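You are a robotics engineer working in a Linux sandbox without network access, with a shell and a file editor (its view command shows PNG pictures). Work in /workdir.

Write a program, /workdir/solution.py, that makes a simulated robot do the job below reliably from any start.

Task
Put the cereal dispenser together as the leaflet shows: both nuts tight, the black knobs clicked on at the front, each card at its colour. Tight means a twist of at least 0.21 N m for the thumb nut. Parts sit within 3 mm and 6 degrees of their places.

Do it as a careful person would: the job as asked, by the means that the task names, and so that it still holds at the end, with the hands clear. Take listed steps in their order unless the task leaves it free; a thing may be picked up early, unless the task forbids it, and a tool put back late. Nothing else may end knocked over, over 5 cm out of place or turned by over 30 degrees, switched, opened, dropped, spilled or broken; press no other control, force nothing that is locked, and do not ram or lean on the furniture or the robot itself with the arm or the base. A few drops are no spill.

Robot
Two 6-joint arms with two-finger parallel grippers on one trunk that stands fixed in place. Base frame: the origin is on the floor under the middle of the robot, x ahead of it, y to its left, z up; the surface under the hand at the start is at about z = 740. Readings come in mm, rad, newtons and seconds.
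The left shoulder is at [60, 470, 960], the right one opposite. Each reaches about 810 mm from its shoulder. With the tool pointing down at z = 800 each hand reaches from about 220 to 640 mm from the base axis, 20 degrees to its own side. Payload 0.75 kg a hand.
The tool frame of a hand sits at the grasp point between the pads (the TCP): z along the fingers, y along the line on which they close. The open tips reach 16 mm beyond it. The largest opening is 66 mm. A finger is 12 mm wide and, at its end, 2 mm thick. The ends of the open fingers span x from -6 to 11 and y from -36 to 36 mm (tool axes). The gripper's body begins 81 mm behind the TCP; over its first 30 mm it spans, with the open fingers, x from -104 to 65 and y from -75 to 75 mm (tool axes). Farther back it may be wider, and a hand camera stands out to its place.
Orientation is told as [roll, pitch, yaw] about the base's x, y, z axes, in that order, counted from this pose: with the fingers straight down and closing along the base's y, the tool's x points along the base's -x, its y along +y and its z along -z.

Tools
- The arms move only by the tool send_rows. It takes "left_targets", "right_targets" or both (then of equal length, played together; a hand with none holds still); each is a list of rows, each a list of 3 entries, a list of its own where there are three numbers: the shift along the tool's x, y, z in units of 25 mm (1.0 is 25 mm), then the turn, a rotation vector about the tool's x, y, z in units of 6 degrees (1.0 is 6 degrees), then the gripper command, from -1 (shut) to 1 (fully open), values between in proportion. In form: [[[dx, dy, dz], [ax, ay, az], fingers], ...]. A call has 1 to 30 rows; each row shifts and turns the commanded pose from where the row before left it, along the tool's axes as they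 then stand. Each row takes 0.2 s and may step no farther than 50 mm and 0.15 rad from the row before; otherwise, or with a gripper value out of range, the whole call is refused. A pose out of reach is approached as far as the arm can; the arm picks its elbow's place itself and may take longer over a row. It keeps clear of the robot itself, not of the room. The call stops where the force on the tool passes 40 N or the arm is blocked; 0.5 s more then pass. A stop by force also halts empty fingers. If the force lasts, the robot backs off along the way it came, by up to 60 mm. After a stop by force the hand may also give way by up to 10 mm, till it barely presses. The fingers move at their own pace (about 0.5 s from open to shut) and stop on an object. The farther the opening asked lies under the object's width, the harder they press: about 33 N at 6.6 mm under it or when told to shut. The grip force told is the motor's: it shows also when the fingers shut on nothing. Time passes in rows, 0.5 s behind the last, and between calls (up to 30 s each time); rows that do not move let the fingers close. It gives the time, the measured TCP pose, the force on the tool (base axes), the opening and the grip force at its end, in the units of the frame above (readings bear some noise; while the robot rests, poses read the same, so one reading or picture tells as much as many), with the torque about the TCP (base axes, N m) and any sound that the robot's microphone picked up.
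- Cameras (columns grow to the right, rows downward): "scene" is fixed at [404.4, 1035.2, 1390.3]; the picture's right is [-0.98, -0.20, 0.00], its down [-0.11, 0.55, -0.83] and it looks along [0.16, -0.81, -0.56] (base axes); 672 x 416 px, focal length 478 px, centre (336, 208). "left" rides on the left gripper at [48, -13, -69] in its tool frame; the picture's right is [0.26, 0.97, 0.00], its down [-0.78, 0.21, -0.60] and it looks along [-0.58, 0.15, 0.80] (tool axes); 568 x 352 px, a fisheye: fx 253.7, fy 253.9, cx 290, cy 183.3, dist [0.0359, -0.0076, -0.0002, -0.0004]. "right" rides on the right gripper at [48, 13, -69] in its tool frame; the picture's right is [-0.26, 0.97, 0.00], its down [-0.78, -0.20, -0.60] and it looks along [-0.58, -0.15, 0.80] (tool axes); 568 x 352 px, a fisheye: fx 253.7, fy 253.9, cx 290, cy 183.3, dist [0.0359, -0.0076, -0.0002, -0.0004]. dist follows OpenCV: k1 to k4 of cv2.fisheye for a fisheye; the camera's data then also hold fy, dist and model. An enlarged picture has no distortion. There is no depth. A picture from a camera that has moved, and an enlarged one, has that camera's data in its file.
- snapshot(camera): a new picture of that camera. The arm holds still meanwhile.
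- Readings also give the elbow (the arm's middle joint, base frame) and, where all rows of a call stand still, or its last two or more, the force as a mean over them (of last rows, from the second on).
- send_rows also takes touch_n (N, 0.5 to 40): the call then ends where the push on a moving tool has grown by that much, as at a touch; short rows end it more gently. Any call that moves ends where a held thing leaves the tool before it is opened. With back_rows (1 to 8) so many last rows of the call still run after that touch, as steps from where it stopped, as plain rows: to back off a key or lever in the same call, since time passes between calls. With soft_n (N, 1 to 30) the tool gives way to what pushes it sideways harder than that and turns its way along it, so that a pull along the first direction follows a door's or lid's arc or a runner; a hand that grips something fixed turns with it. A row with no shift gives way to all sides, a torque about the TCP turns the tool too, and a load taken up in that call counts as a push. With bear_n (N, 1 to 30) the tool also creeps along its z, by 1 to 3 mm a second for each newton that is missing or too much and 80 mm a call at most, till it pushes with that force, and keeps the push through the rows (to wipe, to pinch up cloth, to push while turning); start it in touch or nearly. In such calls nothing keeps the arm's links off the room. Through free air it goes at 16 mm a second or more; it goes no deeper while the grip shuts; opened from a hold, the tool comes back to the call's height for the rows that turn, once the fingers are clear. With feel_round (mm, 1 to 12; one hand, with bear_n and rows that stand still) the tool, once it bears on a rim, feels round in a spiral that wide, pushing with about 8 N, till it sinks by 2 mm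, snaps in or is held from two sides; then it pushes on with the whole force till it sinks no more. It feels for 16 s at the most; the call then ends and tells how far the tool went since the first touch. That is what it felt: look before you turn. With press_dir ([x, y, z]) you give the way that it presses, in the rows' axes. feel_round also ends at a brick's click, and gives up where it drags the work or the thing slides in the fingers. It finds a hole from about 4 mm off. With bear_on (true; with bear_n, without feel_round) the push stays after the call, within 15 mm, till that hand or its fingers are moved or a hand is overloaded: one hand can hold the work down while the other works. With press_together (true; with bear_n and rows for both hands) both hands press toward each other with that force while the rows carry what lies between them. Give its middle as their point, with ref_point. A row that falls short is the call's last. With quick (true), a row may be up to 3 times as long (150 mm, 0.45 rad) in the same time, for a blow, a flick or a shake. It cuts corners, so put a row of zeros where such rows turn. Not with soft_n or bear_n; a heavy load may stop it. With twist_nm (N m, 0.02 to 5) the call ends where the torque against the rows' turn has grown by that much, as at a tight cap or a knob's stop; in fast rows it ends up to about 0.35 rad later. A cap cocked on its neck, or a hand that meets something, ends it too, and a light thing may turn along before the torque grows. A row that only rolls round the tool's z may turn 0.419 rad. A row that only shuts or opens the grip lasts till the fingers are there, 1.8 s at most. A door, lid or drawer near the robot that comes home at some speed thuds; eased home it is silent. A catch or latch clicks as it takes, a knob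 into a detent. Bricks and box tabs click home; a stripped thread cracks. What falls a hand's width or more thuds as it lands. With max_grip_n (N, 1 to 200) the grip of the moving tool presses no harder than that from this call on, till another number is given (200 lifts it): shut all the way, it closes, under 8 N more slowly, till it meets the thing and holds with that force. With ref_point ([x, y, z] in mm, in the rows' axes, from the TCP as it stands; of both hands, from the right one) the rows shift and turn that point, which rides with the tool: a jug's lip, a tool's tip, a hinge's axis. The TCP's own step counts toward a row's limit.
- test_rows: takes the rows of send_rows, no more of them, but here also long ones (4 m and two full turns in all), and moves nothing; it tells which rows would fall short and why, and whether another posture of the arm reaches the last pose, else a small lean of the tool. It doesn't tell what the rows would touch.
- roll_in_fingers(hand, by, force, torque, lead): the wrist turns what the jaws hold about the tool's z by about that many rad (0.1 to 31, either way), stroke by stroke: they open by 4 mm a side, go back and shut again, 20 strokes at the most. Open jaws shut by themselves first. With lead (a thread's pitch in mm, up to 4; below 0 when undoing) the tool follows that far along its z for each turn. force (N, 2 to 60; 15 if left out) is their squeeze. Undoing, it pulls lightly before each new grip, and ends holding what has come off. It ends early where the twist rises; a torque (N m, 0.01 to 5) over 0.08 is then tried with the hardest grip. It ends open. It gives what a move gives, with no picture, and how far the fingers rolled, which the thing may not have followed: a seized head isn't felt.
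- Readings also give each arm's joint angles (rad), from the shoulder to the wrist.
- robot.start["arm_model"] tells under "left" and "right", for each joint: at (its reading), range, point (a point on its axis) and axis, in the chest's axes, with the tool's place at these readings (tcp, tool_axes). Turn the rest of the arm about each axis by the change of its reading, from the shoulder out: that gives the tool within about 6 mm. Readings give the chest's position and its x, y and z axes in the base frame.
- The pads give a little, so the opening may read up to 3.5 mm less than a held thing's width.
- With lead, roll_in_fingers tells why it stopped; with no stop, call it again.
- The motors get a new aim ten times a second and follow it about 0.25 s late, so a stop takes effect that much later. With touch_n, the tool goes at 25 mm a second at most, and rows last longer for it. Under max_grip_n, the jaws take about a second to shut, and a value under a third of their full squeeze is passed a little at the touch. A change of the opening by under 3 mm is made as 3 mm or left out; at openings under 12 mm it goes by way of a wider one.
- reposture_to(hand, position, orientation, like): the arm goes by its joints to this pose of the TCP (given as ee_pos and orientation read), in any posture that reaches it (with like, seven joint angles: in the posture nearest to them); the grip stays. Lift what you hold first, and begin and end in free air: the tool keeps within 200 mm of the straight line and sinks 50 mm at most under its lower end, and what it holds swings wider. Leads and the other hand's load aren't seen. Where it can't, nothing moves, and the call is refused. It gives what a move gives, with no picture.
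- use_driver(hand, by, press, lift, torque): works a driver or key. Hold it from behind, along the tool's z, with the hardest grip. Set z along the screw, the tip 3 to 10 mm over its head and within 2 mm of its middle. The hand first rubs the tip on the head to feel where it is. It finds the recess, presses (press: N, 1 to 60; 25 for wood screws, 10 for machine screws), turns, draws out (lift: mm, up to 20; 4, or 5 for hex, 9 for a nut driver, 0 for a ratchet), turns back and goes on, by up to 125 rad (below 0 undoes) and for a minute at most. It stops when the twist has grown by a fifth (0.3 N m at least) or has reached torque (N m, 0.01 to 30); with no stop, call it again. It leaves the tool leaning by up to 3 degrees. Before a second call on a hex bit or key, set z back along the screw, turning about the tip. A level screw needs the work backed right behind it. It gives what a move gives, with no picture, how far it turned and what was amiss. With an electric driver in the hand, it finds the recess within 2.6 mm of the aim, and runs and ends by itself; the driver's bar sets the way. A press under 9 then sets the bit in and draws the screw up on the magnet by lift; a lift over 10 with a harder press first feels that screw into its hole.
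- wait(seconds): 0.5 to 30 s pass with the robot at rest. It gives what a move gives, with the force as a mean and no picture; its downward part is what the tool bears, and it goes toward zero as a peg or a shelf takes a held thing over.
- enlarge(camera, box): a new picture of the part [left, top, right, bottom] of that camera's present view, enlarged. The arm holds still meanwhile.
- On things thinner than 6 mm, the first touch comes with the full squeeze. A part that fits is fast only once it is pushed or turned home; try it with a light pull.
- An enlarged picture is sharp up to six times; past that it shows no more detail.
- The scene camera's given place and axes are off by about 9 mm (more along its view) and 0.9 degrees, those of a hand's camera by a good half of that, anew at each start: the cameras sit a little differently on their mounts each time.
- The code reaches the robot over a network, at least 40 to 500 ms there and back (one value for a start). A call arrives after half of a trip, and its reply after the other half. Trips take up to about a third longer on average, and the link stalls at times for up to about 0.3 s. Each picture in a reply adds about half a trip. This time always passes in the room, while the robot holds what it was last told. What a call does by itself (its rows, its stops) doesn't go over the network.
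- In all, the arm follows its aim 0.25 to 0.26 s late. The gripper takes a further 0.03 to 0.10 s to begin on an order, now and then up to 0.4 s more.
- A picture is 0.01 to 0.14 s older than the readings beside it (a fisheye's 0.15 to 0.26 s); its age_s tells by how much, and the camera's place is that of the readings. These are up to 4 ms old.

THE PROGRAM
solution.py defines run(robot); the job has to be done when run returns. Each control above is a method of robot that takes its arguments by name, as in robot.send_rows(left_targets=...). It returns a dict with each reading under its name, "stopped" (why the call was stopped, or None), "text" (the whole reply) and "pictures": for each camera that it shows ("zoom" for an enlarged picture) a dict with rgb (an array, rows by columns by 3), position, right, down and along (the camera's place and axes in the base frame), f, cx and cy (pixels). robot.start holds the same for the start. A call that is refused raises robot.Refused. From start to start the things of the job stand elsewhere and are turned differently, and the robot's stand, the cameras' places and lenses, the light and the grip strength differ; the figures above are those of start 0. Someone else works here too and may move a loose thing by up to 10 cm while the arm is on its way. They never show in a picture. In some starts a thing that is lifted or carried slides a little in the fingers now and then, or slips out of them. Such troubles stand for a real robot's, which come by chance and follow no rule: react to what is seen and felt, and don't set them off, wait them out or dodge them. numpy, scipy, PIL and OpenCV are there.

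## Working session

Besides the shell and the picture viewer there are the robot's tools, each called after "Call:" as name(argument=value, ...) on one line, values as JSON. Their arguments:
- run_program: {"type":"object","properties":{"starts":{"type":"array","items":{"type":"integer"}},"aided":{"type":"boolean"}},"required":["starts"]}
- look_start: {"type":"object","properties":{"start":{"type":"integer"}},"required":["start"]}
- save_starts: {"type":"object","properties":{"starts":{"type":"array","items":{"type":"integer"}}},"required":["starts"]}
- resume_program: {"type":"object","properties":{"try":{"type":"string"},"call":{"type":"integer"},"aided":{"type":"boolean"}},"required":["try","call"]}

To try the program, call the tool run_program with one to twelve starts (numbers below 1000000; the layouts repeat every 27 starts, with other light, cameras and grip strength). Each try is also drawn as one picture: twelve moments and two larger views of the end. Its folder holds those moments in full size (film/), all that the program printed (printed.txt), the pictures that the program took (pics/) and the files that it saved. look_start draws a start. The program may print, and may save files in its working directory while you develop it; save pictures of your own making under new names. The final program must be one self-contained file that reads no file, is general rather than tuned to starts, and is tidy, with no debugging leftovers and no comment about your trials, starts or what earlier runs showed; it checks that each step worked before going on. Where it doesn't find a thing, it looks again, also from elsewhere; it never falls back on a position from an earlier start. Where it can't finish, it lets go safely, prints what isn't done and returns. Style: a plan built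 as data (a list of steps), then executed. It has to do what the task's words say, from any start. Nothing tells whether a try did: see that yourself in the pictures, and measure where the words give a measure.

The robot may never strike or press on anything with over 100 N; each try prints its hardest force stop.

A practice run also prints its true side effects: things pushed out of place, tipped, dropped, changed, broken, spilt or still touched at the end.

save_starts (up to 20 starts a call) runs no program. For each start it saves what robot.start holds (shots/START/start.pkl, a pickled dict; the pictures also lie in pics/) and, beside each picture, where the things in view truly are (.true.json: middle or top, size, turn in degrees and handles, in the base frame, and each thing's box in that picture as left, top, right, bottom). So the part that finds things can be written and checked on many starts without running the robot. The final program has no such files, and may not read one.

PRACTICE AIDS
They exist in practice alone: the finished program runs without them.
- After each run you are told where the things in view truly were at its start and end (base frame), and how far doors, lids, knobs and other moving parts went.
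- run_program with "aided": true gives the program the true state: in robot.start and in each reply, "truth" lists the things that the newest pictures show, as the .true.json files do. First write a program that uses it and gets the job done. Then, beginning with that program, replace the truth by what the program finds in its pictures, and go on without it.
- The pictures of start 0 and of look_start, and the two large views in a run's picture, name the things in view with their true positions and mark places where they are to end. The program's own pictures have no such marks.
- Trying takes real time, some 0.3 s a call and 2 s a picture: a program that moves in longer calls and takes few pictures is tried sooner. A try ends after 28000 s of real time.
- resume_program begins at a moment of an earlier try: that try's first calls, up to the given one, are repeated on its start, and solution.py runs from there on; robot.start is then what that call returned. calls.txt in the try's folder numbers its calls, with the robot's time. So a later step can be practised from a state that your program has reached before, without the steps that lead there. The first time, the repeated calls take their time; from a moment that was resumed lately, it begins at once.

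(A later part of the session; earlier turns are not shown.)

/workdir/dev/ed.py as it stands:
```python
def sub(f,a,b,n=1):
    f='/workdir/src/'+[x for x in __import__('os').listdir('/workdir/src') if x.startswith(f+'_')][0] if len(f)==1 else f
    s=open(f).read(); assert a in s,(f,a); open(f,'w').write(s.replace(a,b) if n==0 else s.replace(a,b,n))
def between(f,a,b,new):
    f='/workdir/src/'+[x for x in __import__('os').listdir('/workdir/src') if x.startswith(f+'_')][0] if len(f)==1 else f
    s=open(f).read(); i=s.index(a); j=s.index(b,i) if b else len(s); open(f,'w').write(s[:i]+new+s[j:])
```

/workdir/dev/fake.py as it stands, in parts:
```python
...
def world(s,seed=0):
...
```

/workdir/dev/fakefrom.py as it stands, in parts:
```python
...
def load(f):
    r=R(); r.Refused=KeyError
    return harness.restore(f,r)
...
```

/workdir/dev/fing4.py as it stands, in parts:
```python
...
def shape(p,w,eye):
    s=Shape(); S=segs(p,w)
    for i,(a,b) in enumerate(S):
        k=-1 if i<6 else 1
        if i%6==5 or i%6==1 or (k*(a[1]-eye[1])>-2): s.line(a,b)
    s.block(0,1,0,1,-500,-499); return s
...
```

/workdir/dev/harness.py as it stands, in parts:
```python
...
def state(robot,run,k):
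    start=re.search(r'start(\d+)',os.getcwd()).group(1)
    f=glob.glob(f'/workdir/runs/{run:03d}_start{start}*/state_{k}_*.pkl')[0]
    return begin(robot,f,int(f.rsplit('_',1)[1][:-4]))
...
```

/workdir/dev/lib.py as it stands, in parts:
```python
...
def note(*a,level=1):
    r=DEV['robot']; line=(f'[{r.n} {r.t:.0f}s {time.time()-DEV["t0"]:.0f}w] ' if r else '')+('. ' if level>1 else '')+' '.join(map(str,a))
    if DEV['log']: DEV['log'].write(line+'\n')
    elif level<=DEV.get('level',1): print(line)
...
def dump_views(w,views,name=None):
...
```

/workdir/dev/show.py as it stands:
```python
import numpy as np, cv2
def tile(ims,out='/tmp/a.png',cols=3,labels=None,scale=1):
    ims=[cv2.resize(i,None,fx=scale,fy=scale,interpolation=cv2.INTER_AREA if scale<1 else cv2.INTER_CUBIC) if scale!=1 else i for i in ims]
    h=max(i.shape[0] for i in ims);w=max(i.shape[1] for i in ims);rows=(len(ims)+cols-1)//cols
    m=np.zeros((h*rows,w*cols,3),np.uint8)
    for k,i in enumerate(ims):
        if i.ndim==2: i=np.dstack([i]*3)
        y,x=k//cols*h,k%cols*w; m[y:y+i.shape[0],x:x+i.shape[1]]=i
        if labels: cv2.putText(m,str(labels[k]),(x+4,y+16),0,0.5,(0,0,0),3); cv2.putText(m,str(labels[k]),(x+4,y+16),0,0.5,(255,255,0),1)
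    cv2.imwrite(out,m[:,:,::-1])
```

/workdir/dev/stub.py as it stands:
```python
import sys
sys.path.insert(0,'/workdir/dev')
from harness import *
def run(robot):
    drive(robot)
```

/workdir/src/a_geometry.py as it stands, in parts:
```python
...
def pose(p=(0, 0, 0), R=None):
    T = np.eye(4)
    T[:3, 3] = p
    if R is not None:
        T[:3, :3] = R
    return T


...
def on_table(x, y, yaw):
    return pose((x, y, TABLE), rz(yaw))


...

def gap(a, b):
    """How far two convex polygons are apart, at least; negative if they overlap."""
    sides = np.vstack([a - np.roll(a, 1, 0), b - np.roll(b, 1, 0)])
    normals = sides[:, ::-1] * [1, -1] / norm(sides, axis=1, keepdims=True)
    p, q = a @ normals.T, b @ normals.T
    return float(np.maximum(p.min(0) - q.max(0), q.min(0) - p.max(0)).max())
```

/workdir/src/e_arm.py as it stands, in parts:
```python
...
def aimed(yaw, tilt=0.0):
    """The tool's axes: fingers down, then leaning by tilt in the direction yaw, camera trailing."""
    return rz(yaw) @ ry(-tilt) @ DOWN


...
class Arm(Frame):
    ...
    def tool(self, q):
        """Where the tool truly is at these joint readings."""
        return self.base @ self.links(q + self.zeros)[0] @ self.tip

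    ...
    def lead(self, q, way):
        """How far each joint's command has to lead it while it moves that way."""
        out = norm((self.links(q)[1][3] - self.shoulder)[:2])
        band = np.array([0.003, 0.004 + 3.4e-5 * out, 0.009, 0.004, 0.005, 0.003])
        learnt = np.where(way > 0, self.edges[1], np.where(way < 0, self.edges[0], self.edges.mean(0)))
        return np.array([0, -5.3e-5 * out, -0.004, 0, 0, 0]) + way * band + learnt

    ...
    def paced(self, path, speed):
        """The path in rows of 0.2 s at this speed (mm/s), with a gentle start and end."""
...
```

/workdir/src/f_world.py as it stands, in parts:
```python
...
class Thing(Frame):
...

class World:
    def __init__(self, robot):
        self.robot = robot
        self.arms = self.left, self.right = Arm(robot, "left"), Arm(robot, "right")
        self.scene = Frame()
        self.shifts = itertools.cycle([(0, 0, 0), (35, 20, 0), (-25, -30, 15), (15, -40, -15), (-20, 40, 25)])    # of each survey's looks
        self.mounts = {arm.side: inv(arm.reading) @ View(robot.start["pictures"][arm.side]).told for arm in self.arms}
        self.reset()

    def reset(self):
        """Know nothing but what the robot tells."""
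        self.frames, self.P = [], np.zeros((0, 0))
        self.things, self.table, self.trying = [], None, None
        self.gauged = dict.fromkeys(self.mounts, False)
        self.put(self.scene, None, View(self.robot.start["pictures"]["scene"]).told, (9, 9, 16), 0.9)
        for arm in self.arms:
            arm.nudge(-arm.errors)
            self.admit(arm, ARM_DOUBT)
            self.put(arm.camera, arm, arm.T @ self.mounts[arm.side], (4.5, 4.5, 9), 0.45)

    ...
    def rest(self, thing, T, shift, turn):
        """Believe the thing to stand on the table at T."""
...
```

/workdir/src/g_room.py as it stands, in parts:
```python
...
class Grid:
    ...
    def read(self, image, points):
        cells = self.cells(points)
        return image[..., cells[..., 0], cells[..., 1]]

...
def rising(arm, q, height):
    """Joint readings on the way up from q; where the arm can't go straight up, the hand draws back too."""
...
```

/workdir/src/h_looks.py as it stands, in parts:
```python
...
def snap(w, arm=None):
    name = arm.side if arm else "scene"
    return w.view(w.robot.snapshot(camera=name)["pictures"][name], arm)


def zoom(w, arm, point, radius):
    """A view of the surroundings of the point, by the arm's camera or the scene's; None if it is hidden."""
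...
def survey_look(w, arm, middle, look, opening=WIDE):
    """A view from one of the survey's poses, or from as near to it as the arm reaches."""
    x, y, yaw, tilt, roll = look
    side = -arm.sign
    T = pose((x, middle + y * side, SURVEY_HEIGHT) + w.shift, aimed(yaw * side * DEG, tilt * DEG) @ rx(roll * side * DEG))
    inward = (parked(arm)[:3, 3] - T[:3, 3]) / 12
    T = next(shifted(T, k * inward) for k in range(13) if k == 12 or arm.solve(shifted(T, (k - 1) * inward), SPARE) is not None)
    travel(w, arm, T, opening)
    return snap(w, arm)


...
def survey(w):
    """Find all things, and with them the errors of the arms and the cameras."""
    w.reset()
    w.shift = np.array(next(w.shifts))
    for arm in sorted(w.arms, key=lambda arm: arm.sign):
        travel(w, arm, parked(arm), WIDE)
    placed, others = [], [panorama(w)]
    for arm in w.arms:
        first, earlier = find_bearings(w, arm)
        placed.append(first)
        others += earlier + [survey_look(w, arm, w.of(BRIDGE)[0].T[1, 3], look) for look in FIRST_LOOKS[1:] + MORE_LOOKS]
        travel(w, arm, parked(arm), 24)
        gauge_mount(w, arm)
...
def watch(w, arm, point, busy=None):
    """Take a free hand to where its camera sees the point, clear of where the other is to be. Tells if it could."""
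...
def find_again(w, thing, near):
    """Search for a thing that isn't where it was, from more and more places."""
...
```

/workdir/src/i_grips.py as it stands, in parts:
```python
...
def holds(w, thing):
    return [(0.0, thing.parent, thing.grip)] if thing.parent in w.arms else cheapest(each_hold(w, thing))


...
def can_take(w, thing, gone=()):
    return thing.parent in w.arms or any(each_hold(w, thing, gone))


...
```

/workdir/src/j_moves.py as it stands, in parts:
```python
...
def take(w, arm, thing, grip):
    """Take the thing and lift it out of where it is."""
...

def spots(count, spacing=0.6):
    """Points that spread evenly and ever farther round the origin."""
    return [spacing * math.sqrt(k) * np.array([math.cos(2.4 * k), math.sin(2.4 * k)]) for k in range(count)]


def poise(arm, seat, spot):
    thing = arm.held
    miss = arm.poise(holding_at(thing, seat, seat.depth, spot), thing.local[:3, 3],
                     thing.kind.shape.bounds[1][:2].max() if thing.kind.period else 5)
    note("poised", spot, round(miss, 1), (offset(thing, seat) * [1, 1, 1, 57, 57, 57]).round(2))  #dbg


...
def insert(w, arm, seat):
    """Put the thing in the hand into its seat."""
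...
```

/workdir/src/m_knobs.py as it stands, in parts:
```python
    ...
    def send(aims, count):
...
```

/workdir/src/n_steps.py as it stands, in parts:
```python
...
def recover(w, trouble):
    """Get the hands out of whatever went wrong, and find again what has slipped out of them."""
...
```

```bash
cd /workdir && python3 - <<'E'
import sys; sys.path.insert(0,'dev')
from ed import *
sub('f',"""        self.shifts = itertools.cycle([(0, 0, 0), (35, 20, 0), (-25, -30, 15), (15, -40, -15), (-20, 40, 25)])    # of each survey's looks
""","")
sub('f',"self.things, self.table, self.trying = [], None, None","self.things, self.table = [], None")
sub('f',"""class World:
""","""class World:
    surveys = 0         # how many have been begun
    trying = None       # the hold that a hand is about to take, as (thing, arm, grip)

""")
sub('h',"""    w.shift = np.array(next(w.shifts))
""","""    w.surveys += 1
""")
sub('h',"""    T = pose((x, middle + y * side, SURVEY_HEIGHT) + w.shift, aimed(""","""    dx, dy = spots(w.surveys, 30)[-1]      # a new survey looks from new places
    T = pose((x + dx, middle + y * side + dy, SURVEY_HEIGHT), aimed(""")
s=open('src/j_moves.py').read(); i=s.index('def spots('); j=s.index('def poise(')
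open('src/j_moves.py','w').write(s[:i]+s[j:])
sub('a','def gap(a, b):',s[i:j]+'def gap(a, b):')
E
cat > solution.py <<'E'
import sys
sys.path.insert(0,'/workdir/dev')
from harness import *
NM={'nut':'thumb nut','knob':'wheel knob','chute':'cereal chute','hopper':'cereal hopper','lid':'hopper lid','wheel':'paddle wheel','pan':'crumb pan','bridge':'bridge board','card':'name card'}
def run(robot):
    w=state(robot,37,0); rng=np.random.default_rng(w.robot.n)
    for kind in (NUT,KNOB,CHUTE,HOPPER,LID,WHEEL,PAN,BRIDGE,CARD):
      for thing in w.of(kind):
        for rep in range(3 if kind in (NUT,KNOB,CHUTE,HOPPER) else 1):
            try:
                ways=holds(w,thing)
                if not ways or ways[0][0]>4: break
                _,arm,grip=ways[0]
                take(w,arm,thing,grip)
                h=rng.uniform(20,100)
                path=rising(arm,arm.q,200); z0=thing.T[2,3]-740
                aims=[q+arm.lead(q,np.zeros(6)) for q in arm.paced(np.array(path),220)]
                k=next(i for i,q in enumerate(aims) if arm.tool(q)[2,3]-arm.T[2,3]>h)
                rows=arm.rows(aims[:k],0)+arm.rows(aims[k:],min(66,grip.width+14)); p=thing.T[:2,3].copy()
                arm.send(rows); arm.held=None; w.rest(thing,thing.T,3,3); arm.rest(2)
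                snap(w,arm); T=list(w.robot.truth); snap(w); T+=w.robot.truth
                t=min((t for t in T if t['name']==NM[kind.name]),key=lambda t:norm(np.array(t['centre'][:2])-p),default=None)
                note('DROP',kind.name,'tilt',grip.tilt,'from',round(z0+h),t and (t['tilt'],t['foot_top_z'],(np.array(t['centre'][:2])-p).round(),t['centre'],t['yaw']))
                if t and (t['tilt']>5 or t['foot_top_z'][0]>743):
                    w.rest(thing,on_table(*t['centre'][:2],0),3,3)
                    pt=np.array(t['centre']); watch(w,arm,pt); dump_views(w,[zoom(w,arm,pt,70),zoom(w,None,pt,70)],'drop_'+kind.name); break
                find_again(w,thing,thing.middle)
            except Trouble as e:
                note('TROUBLE',kind.name,e)
                try: recover(w,e)
                except Trouble as e: thing.missing=False
                break
E
python3 -c "
import pickle,glob,json
print(json.dumps(json.load(open(glob.glob('/workdir/shots/2/pics/*scene.true.json')[0]))[:2] if isinstance(json.load(open(glob.glob('/workdir/shots/2/pics/*scene.true.json')[0])),list) else list(json.load(open(glob.glob('/workdir/shots/2/pics/*scene.true.json')[0])).items())[:2])[:900])"; ls runs/037_start{61,62,63}/state_0*
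```

```text
[["time_s", 0.0], ["things", [{"name": "cereal stand", "centre": [473.0, -111.0, 806.0], "size": [286.0, 130.0, 133.0], "yaw": -91.0, "tilt": 0, "foot_top_z": [740.0, 873.0], "box": [259, 170, 406, 268]}, {"name": "crumb pan", "centre": [266.0, -140.0, 749.0], "size": [200.0, 56.0, 18.0], "yaw": -97.0, "tilt": 0, "foot_top_z": [740.0, 758.0], "box": [329, 281, 430, 328]}, {"name": "bridge board", "centre": [361.0, -120.0, 746.0], "size": [282.0, 59.0, 12.0], "yaw": -90.0, "tilt": 0, "foot_top_z": [740.0, 752.0], "box": [288, 230, 422, 292]}, {"name": "cereal chute", "centre": [625.0, -101.0, 782.0], "size": [58.0, 58.0, 84.0], "yaw": 92.0, "tilt": 0, "foot_top_z": [740.0, 824.0], "box": [286, 127, 322, 170]}, {"name": "paddle wheel", "centre": [311.0, 129.0, 760.0], "size": [45.0, 40.0, 81.0], "yaw": -91.0, "tilt": 90, "foot_top_z": [740.0, 780.0]}, {"name": "cereal hopper", "centre": [5
runs/037_start61/state_0_44.pkl
runs/037_start62/state_0_43.pkl
runs/037_start63/state_0_43.pkl
```

```bash
cd /workdir && sed -i "s/if t and (t\['tilt'\]>5 or/if t and (abs(t['tilt']-90*(kind is WHEEL))>5 or/" solution.py && rm -f dev/KEEP; ls runs | tail -3
```

```text
037_start70
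037_start83
038_start0
```

Call:
resume_program(try="037_start61", call=44, aided=true)

```text
start 61: the program ran to its end; ended at 802 s after 465 calls; force stops 0; side effects: none; picture: runs/039_start61/film.png
truly, at the start (base frame, mm): cereal stand middle [486.0, 124.0, 806.0], turned -87.0 degrees; crumb pan middle [284.0, 95.0, 749.0], turned -92.0 degrees; bridge board middle [361.0, 80.0, 746.0], turned -90.0 degrees; cereal chute middle [491.0, 362.0, 782.0], turned 146.0 degrees; paddle wheel middle [341.0, 282.0, 760.0], turned -91.0 degrees; cereal hopper middle [637.0, 115.0, 789.0], turned 12.0 degrees; hopper lid middle [578.0, 478.0, 756.0], turned -90.0 degrees; cereal chute middle [461.0, -115.0, 782.0], turned -94.0 degrees; paddle wheel middle [359.0, -117.0, 760.0], turned -88.0 degrees; cereal hopper middle [564.0, -120.0, 789.0], turned -81.0 degrees; hopper lid middle [529.0, -301.0, 756.0], turned -111.0 degrees; name card middle [369.0, -338.0, 766.0], turned -125.0 degrees; name card middle [408.0, -366.0, 766.0], turned -125.0 degrees; thumb nut middle [251.0, 242.0, 747.0], turned -120.0 degrees; wheel knob middle [397.0, 397.0, 751.0], turned 73.0 degrees; thumb nut middle [250.0, -57.0, 747.0], turned -86.0 degrees
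truly, at the end (base frame, mm): cereal stand middle [486.0, 124.0, 806.0], turned -87.0 degrees; crumb pan middle [280.0, 101.0, 749.0], turned -92.0 degrees; bridge board middle [358.0, 84.0, 746.0], turned -90.0 degrees; cereal chute middle [417.0, 326.0, 769.0], turned 112.0 degrees; paddle wheel middle [342.0, 289.0, 760.0], turned -111.0 degrees; cereal hopper middle [605.0, 179.0, 791.0], turned 41.0 degrees; hopper lid middle [573.0, 477.0, 756.0], turned -92.0 degrees; cereal chute middle [459.0, -204.0, 782.0], turned -74.0 degrees; paddle wheel middle [361.0, -125.0, 760.0], turned -86.0 degrees; cereal hopper middle [574.0, -207.0, 788.0], turned -87.0 degrees; hopper lid middle [521.0, -309.0, 756.0], turned -109.0 degrees; name card middle [324.0, -345.0, 751.0], turned -125.0 degrees; name card middle [435.0, -383.0, 751.0], turned -125.0 degrees; thumb nut middle [247.0, 251.0, 747.0], turned -131.0 degrees; wheel knob middle [332.0, 363.0, 756.0], turned -151.0 degrees; thumb nut middle [242.0, -62.0, 747.0], turned -86.0 degrees
```

Call:
resume_program(try="037_start62", call=43, aided=true)

```text
start 62: the program ran to its end; ended at 712 s after 424 calls; force stops 0; side effects: none; picture: runs/040_start62/film.png
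truly, at the start (base frame, mm): cereal stand middle [573.0, -50.0, 806.0], turned -86.0 degrees; crumb pan middle [312.0, -59.0, 749.0], turned -83.0 degrees; bridge board middle [418.0, -104.0, 746.0], turned -96.0 degrees; cereal chute middle [338.0, 222.0, 782.0], turned 165.0 degrees; paddle wheel middle [427.0, 102.0, 760.0], turned -75.0 degrees; cereal hopper middle [569.0, 184.0, 789.0], turned -4.0 degrees; hopper lid middle [485.0, 370.0, 756.0], turned 141.0 degrees; cereal chute middle [542.0, -318.0, 782.0], turned 88.0 degrees; paddle wheel middle [378.0, -297.0, 760.0], turned -102.0 degrees; cereal hopper middle [649.0, -290.0, 789.0], turned 159.0 degrees; hopper lid middle [684.0, -454.0, 756.0], turned 98.0 degrees; name card middle [472.0, -424.0, 766.0], turned -94.0 degrees; name card middle [520.0, -427.0, 766.0], turned -94.0 degrees; thumb nut middle [325.0, 80.0, 747.0], turned -82.0 degrees; wheel knob middle [459.0, 201.0, 751.0], turned 60.0 degrees; thumb nut middle [320.0, -212.0, 747.0], turned -104.0 degrees
truly, at the end (base frame, mm): cereal stand middle [573.0, -50.0, 806.0], turned -86.0 degrees; crumb pan middle [311.0, -53.0, 749.0], turned -82.0 degrees; bridge board middle [414.0, -110.0, 746.0], turned -95.0 degrees; cereal chute middle [301.0, 364.0, 769.0], turned -142.0 degrees; paddle wheel middle [405.0, 201.0, 760.0], turned 98.0 degrees; cereal hopper middle [573.0, 276.0, 787.0], turned 43.0 degrees; hopper lid middle [482.0, 370.0, 756.0], turned 139.0 degrees; cereal chute middle [454.0, -310.0, 769.0], turned 84.0 degrees; paddle wheel middle [362.0, -306.0, 760.0], turned -101.0 degrees; cereal hopper middle [664.0, -289.0, 789.0], turned 165.0 degrees; hopper lid middle [686.0, -455.0, 756.0], turned 98.0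 degrees; name card middle [433.0, -423.0, 742.0], turned -94.0 degrees; name card middle [557.0, -430.0, 742.0], turned -92.0 degrees; thumb nut middle [321.0, 91.0, 747.0], turned -74.0 degrees; wheel knob middle [474.0, 260.0, 756.0], turned -119.0 degrees; thumb nut middle [317.0, -218.0, 747.0], turned -111.0 degrees
```

Call:
resume_program(try="037_start63", call=43, aided=true)

```text
start 63: the program ran to its end; ended at 754 s after 417 calls; force stops 0; side effects: none; picture: runs/041_start63/film.png
truly, at the start (base frame, mm): cereal stand middle [622.0, -99.0, 806.0], turned -178.0 degrees; crumb pan middle [305.0, -14.0, 749.0], turned -90.0 degrees; bridge board middle [405.0, 11.0, 746.0], turned -91.0 degrees; cereal chute middle [390.0, 280.0, 782.0], turned 176.0 degrees; paddle wheel middle [339.0, 206.0, 760.0], turned -93.0 degrees; cereal hopper middle [571.0, 157.0, 789.0], turned 148.0 degrees; hopper lid middle [527.0, 431.0, 756.0], turned 159.0 degrees; cereal chute middle [476.0, -527.0, 782.0], turned -20.0 degrees; paddle wheel middle [364.0, -239.0, 760.0], turned -79.0 degrees; cereal hopper middle [557.0, -245.0, 789.0], turned 177.0 degrees; hopper lid middle [635.0, -431.0, 756.0], turned 159.0 degrees; name card middle [323.0, -357.0, 766.0], turned -83.0 degrees; name card middle [370.0, -351.0, 766.0], turned -83.0 degrees; thumb nut middle [316.0, 130.0, 747.0], turned -99.0 degrees; wheel knob middle [467.0, 206.0, 751.0], turned 4.0 degrees; thumb nut middle [367.0, -167.0, 747.0], turned -27.0 degrees
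truly, at the end (base frame, mm): cereal stand middle [622.0, -99.0, 806.0], turned -178.0 degrees; crumb pan middle [305.0, -11.0, 749.0], turned -90.0 degrees; bridge board middle [405.0, 6.0, 746.0], turned -88.0 degrees; cereal chute middle [282.0, 288.0, 769.0], turned 7.0 degrees; paddle wheel middle [338.0, 253.0, 760.0], turned 109.0 degrees; cereal hopper middle [530.0, 91.0, 787.0], turned 147.0 degrees; hopper lid middle [520.0, 430.0, 756.0], turned 160.0 degrees; cereal chute middle [364.0, -475.0, 769.0], turned 170.0 degrees; paddle wheel middle [362.0, -242.0, 760.0], turned -79.0 degrees; cereal hopper middle [560.0, -340.0, 787.0], turned 152.0 degrees; hopper lid middle [631.0, -432.0, 756.0], turned 161.0 degrees; name card middle [345.0, -354.0, 758.0], turned -84.0 degrees; name card middle [372.0, -351.0, 766.0], turned -83.0 degrees; thumb nut middle [315.0, 135.0, 747.0], turned -102.0 degrees; wheel knob middle [433.0, 215.0, 751.0], turned 1.0 degrees; thumb nut middle [357.0, -176.0, 753.0], turned -67.0 degrees
```

```bash
cd /workdir && grep -h "DROP\|TROUBLE\|Error" runs/0{39,40,41}_*/log.txt | cut -c1-170
```

```text
[59 118s 57w] DROP nut tilt 0 from 53 (0, [740.0, 755.0], array([-9.,  5.]), [250.0, 246.0, 747.0], -131.0)
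[76 142s 73w] DROP nut tilt 0 from 67 (0, [740.0, 755.0], array([-7.,  5.]), [249.0, 249.0, 747.0], -128.0)
[95 169s 89w] DROP nut tilt 0 from 78 (0, [740.0, 755.0], array([-8.,  4.]), [247.0, 251.0, 747.0], -131.0)
[112 197s 104w] DROP nut tilt 0 from 124 (0, [740.0, 755.0], array([-8., -4.]), [248.0, -62.0, 747.0], -92.0)
[134 231s 125w] DROP nut tilt 0 from 59 (0, [740.0, 755.0], array([-8., -4.]), [243.0, -65.0, 747.0], -96.0)
[148 254s 138w] TROUBLE nut the right arm stopped: stopped in row 6 (right hand): the held thing left the tool; the commanded pose is now the measured one
[172 291s 162w] DROP knob tilt 0 from 114 (0, [740.0, 762.0], array([-12., 583.]), [397.0, 397.0, 751.0], 73.0)
[198 324s 185w] TROUBLE knob the knob was not found again
[233 376s 217w] DROP knob tilt 0 from 58 (90, [736.0, 776.0], array([-68., -31.]), [332.0, 363.0, 756.0], -151.0)
[242 393s 228w] TROUBLE chute the chute has been moved
[263 428s 249w] DROP chute tilt 0 from 72 (69, [732.0, 816.0], array([-73., -38.]), [420.0, 323.0, 774.0], 103.0)
[284 462s 272w] DROP hopper tilt 40 from 95 (0, [740.0, 838.0], array([-4., -6.]), [635.0, 110.0, 789.0], 21.0)
[305 492s 293w] DROP hopper tilt 30 from 87 (0, [740.0, 838.0], array([ 2., -5.]), [639.0, 106.0, 789.0], 18.0)
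[325 522s 314w] DROP hopper tilt 40 from 114 (70, [725.0, 857.0], array([-34.,  72.]), [605.0, 179.0, 791.0], 41.0)
[342 546s 333w] DROP hopper tilt 20 from 76 (0, [740.0, 838.0], array([-9.,  1.]), [559.0, -122.0, 789.0], -78.0)
[361 573s 353w] DROP hopper tilt 10 from 120 (72, [726.0, 848.0], array([  7., -73.]), [571.0, -198.0, 787.0], -87.0)
[379 602s 374w] DROP lid tilt 0 from 118 (0, [740.0, 772.0], array([-12.,  -5.]), [521.0, -309.0, 756.0], -109.0)
[401 634s 400w] DROP lid tilt 0 from 98 (0, [740.0, 772.0], array([-12.,  -1.]), [573.0, 477.0, 756.0], -92.0)
[422 664s 422w] DROP wheel tilt 0 from 46 (90, [740.0, 780.0], array([-4., 11.]), [342.0, 289.0, 760.0], -111.0)
[439 691s 442w] DROP wheel tilt 0 from 107 (90, [740.0, 780.0], array([-2., -7.]), [361.0, -125.0, 760.0], -86.0)
[456 719s 464w] DROP pan tilt 0 from 115 (0, [740.0, 758.0], array([-9.,  5.]), [280.0, 101.0, 749.0], -92.0)
[474 743s 484w] DROP bridge tilt 0 from 85 (0, [740.0, 752.0], array([-10.,   5.]), [358.0, 84.0, 746.0], -90.0)
[489 766s 503w] DROP card tilt 0 from 77 (0, [756.0, 798.0], array([-26., -27.]), [350.0, -365.0, 777.0], -125.0)
[506 795s 525w] DROP card tilt 0 from 77 (115, [740.0, 761.0], array([ 21., -19.]), [435.0, -383.0, 751.0], -125.0)
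[57 111s 67w] DROP nut tilt 0 from 97 (0, [740.0, 755.0], array([ 1., -6.]), [318.0, -215.0, 747.0], -113.0)
[73 132s 83w] DROP nut tilt 0 from 48 (0, [740.0, 755.0], array([ 2., -6.]), [317.0, -218.0, 747.0], -120.0)
[92 158s 102w] DROP nut tilt 0 from 46 (0, [740.0, 755.0], array([ 3., -3.]), [317.0, -218.0, 747.0], -111.0)
[110 185s 122w] DROP nut tilt 0 from 115 (0, [740.0, 755.0], array([2., 1.]), [326.0, 82.0, 747.0], -85.0)
[131 216s 145w] DROP nut tilt 0 from 92 (0, [740.0, 755.0], array([-1.,  2.]), [323.0, 86.0, 747.0], -78.0)
[146 237s 161w] DROP nut tilt 0 from 63 (0, [740.0, 755.0], array([-0.,  1.]), [321.0, 91.0, 747.0], -74.0)
[167 268s 183w] DROP knob tilt 0 from 104 (90, [736.0, 776.0], array([-8.,  7.]), [447.0, 212.0, 756.0], 61.0)
[185 297s 205w] DROP knob tilt 0 from 65 (90, [736.0, 776.0], array([-49., 459.]), [447.0, 212.0, 756.0], 61.0)
[204 334s 231w] DROP chute tilt 0 from 78 (90, [740.0, 798.0], array([-36., 140.]), [301.0, 364.0, 769.0], -142.0)
[224 364s 253w] DROP chute tilt 0 from 80 (90, [740.0, 798.0], array([-84.,   9.]), [454.0, -310.0, 769.0], 84.0)
[244 395s 276w] DROP hopper tilt 10 from 122 (72, [726.0, 848.0], array([ 8., 90.]), [573.0, 276.0, 787.0], 43.0)
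[262 422s 296w] DROP hopper tilt 10 from 115 (0, [740.0, 838.0], array([15.,  1.]), [660.0, -288.0, 789.0], 161.0)
[279 444s 314w] DROP hopper tilt 20 from 64 (0, [740.0, 838.0], array([ 7., -2.]), [663.0, -288.0, 789.0], 162.0)
[299 471s 335w] DROP hopper tilt 20 from 63 (0, [740.0, 838.0], array([ 5., -2.]), [664.0, -289.0, 789.0], 165.0)
[318 499s 355w] DROP lid tilt 0 from 77 (0, [740.0, 772.0], array([-2., -3.]), [482.0, 370.0, 756.0], 139.0)
[338 526s 374w] DROP lid tilt 20 from 44 (0, [740.0, 772.0], array([ 4., -1.]), [686.0, -455.0, 756.0], 98.0)
[358 552s 394w] DROP wheel tilt 0 from 67 (90, [740.0, 780.0], array([ -1., -11.]), [362.0, -306.0, 760.0], -101.0)
[376 579s 414w] DROP wheel tilt 0 from 121 (90, [731.0, 790.0], array([-20.,  97.]), [405.0, 201.0, 760.0], 98.0)
[406 620s 447w] DROP pan tilt 10 from 107 (0, [740.0, 758.0], array([ 1., -1.]), [311.0, -53.0, 749.0], -82.0)
[426 652s 471w] DROP bridge tilt 0 from 85 (0, [740.0, 752.0], array([-2., -7.]), [414.0, -110.0, 746.0], -95.0)
[444 676s 492w] DROP card tilt 0 from 99 (1, [756.0, 798.0], array([-2., -2.]), [467.0, -427.0, 777.0], -95.0)
[464 706s 518w] DROP card tilt 0 from 135 (90, [740.0, 744.0], array([42., -4.]), [557.0, -430.0, 742.0], -92.0)
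[58 118s 71w] DROP nut tilt 0 from 100 (90, [734.0, 772.0], array([-15., -11.]), [357.0, -176.0, 753.0], -67.0)
[77 150s 94w] DROP nut tilt 0 from 50 (0, [740.0, 755.0], array([-5.,  3.]), [317.0, 131.0, 747.0], -102.0)
[97 179s 115w] DROP nut tilt 0 from 48 (0, [740.0, 755.0], array([-5.,  2.]), [317.0, 131.0, 747.0], -102.0)
[117 208s 137w] DROP nut tilt 0 from 113 (0, [740.0, 755.0], array([-7.,  5.]), [315.0, 135.0, 747.0], -102.0)
[137 239s 159w] DROP knob tilt 0 from 93 (0, [740.0, 762.0], array([-8.,  1.]), [467.0, 205.0, 751.0], -6.0)
[155 266s 177w] DROP knob tilt 0 from 63 (0, [740.0, 762.0], array([-48.,  28.]), [425.0, 232.0, 751.0], -4.0)
[172 291s 195w] DROP knob tilt 0 from 105 (0, [740.0, 762.0], array([  2., -14.]), [433.0, 215.0, 751.0], 1.0)
[191 321s 215w] DROP knob tilt 0 from 70 (0, [740.0, 762.0], array([-20., 427.]), [433.0, 215.0, 751.0], 1.0)
[207 344s 231w] DROP knob tilt 0 from 80 (0, [740.0, 762.0], array([-12., 429.]), [433.0, 215.0, 751.0], 1.0)
[225 371s 249w] DROP knob tilt 0 from 84 (0, [740.0, 762.0], array([ -3., 430.]), [433.0, 215.0, 751.0], 1.0)
[240 395s 266w] DROP chute tilt 0 from 120 (90, [740.0, 798.0], array([-113.,    3.]), [285.0, 281.0, 769.0], -4.0)
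[258 425s 286w] DROP chute tilt 0 from 115 (90, [740.0, 798.0], array([-117.,   53.]), [364.0, -475.0, 769.0], 170.0)
[277 455s 308w] DROP hopper tilt 0 from 69 (0, [740.0, 838.0], array([8., 7.]), [569.0, -241.0, 789.0], 176.0)
[294 479s 326w] DROP hopper tilt 0 from 68 (0, [740.0, 838.0], array([ 6., 11.]), [578.0, -231.0, 789.0], -178.0)
[313 506s 347w] DROP hopper tilt 10 from 75 (72, [726.0, 848.0], array([ -18., -107.]), [561.0, -340.0, 787.0], 152.0)
[331 539s 368w] DROP hopper tilt 20 from 45 (72, [726.0, 848.0], array([-46., -67.]), [530.0, 91.0, 787.0], 147.0)
[352 570s 390w] DROP lid tilt 0 from 68 (0, [740.0, 772.0], array([-13.,   1.]), [520.0, 430.0, 756.0], 160.0)
[371 599s 412w] DROP lid tilt 10 from 118 (0, [740.0, 772.0], array([-7.,  1.]), [631.0, -432.0, 756.0], 161.0)
[387 624s 431w] DROP wheel tilt 0 from 110 (90, [740.0, 780.0], array([-6., -4.]), [362.0, -242.0, 760.0], -79.0)
[406 653s 452w] DROP wheel tilt 0 from 87 (90, [731.0, 790.0], array([-8., 48.]), [338.0, 253.0, 760.0], 109.0)
[423 681s 471w] DROP pan tilt 0 from 83 (0, [740.0, 758.0], array([-7.,  2.]), [305.0, -11.0, 749.0], -90.0)
[438 710s 490w] DROP bridge tilt 10 from 120 (0, [740.0, 752.0], array([-6., -4.]), [405.0, 6.0, 746.0], -88.0)
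[457 748s 514w] DROP card tilt 0 from 109 (90, [756.0, 760.0], array([16.,  1.]), [345.0, -354.0, 758.0], -84.0)
```

```bash
cd /workdir; for f in runs/0*_start*/log.txt; do awk -v f=$f '/gripped/{g=$5" "$8} /CALL.*left the tool/{print f,$1,g}' $f; done | grep -v " stand " ; ls runs/0{39,40,41}_*/v*drop*; python3 - <<'E'
import sys; sys.path.insert(0,'dev')
from lib import *
fs=sorted(glob.glob('runs/0[34][019]_start6[123]/v*drop*.jpg'))
ims=[]
for f in fs:
    i=cv2.imread(f)[...,::-1]; print(f,i.shape); ims.append(cv2.resize(i[:,:i.shape[1]*2//3],(640,200)))
tile(ims[:18],'/tmp/a.png',3)
E
```

```text
runs/020_start7/log.txt [58 bridge 0
runs/026_start28/log.txt [831 wheel 10
runs/026_start30/log.txt [82 pan 20
runs/026_start38/log.txt [958 hopper 30
runs/031_start23/log.txt [73 bridge 10
runs/034_start37/log.txt [177 lid 0
runs/034_start37/log.txt [1154 lid 30
runs/036_start58/log.txt [79 pan 20
runs/037_start66/log.txt [351 nut 0
runs/037_start68/log.txt [60 bridge 0
runs/037_start70/log.txt [269 bridge -15
runs/037_start83/log.txt [400 nut 0
runs/039_start61/log.txt [148 nut 0
runs/039_start61/v0236_drop_knob.jpg
runs/039_start61/v0267_drop_chute.jpg
runs/039_start61/v0328_drop_hopper.jpg
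runs/039_start61/v0364_drop_hopper.jpg
runs/039_start61/v0492_drop_card.jpg
runs/039_start61/v0509_drop_card.jpg
runs/040_start62/v0170_drop_knob.jpg
runs/040_start62/v0188_drop_knob.jpg
runs/040_start62/v0207_drop_chute.jpg
runs/040_start62/v0227_drop_chute.jpg
runs/040_start62/v0247_drop_hopper.jpg
runs/040_start62/v0447_drop_card.jpg
runs/040_start62/v0467_drop_card.jpg
runs/041_start63/v0061_drop_nut.jpg
runs/041_start63/v0243_drop_chute.jpg
runs/041_start63/v0261_drop_chute.jpg
runs/041_start63/v0316_drop_hopper.jpg
runs/041_start63/v0334_drop_hopper.jpg
runs/041_start63/v0460_drop_card.jpg
runs/039_start61/v0236_drop_knob.jpg (568, 2016, 3)
runs/039_start61/v0267_drop_chute.jpg (568, 2016, 3)
runs/039_start61/v0328_drop_hopper.jpg (568, 2016, 3)
runs/039_start61/v0364_drop_hopper.jpg (568, 2016, 3)
runs/039_start61/v0492_drop_card.jpg (568, 2016, 3)
runs/039_start61/v0509_drop_card.jpg (568, 2016, 3)
runs/040_start62/v0170_drop_knob.jpg (568, 2016, 3)
runs/040_start62/v0188_drop_knob.jpg (568, 2016, 3)
runs/040_start62/v0207_drop_chute.jpg (568, 2016, 3)
runs/040_start62/v0227_drop_chute.jpg (568, 2016, 3)
runs/040_start62/v0247_drop_hopper.jpg (568, 2016, 3)
runs/040_start62/v0447_drop_card.jpg (568, 2016, 3)
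runs/040_start62/v0467_drop_card.jpg (568, 2016, 3)
runs/041_start63/v0061_drop_nut.jpg (568, 2016, 3)
runs/041_start63/v0243_drop_chute.jpg (568, 2016, 3)
runs/041_start63/v0261_drop_chute.jpg (568, 2016, 3)
runs/041_start63/v0316_drop_hopper.jpg (568, 2016, 3)
runs/041_start63/v0334_drop_hopper.jpg (568, 2016, 3)
runs/041_start63/v0460_drop_card.jpg (568, 2016, 3)
```

View /tmp/a.png

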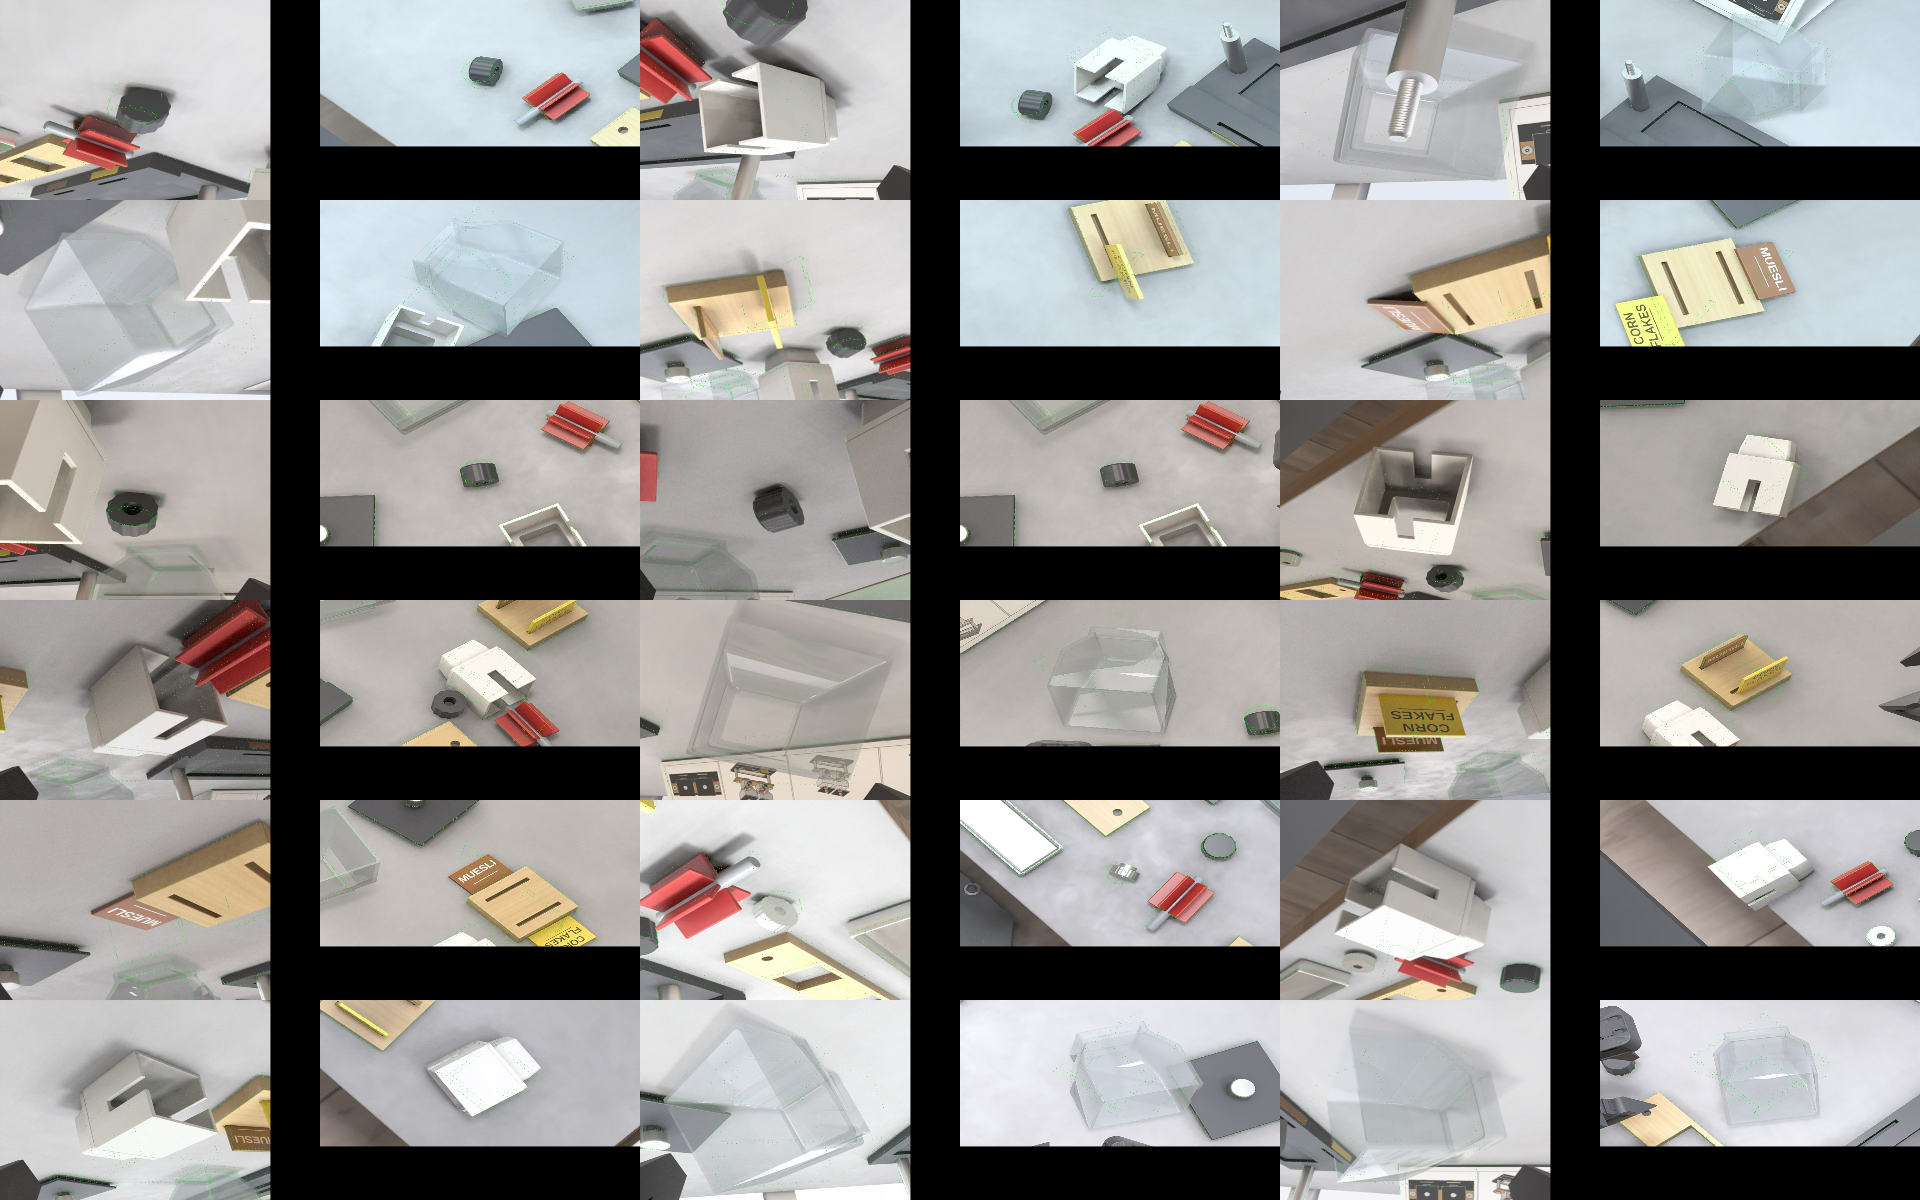

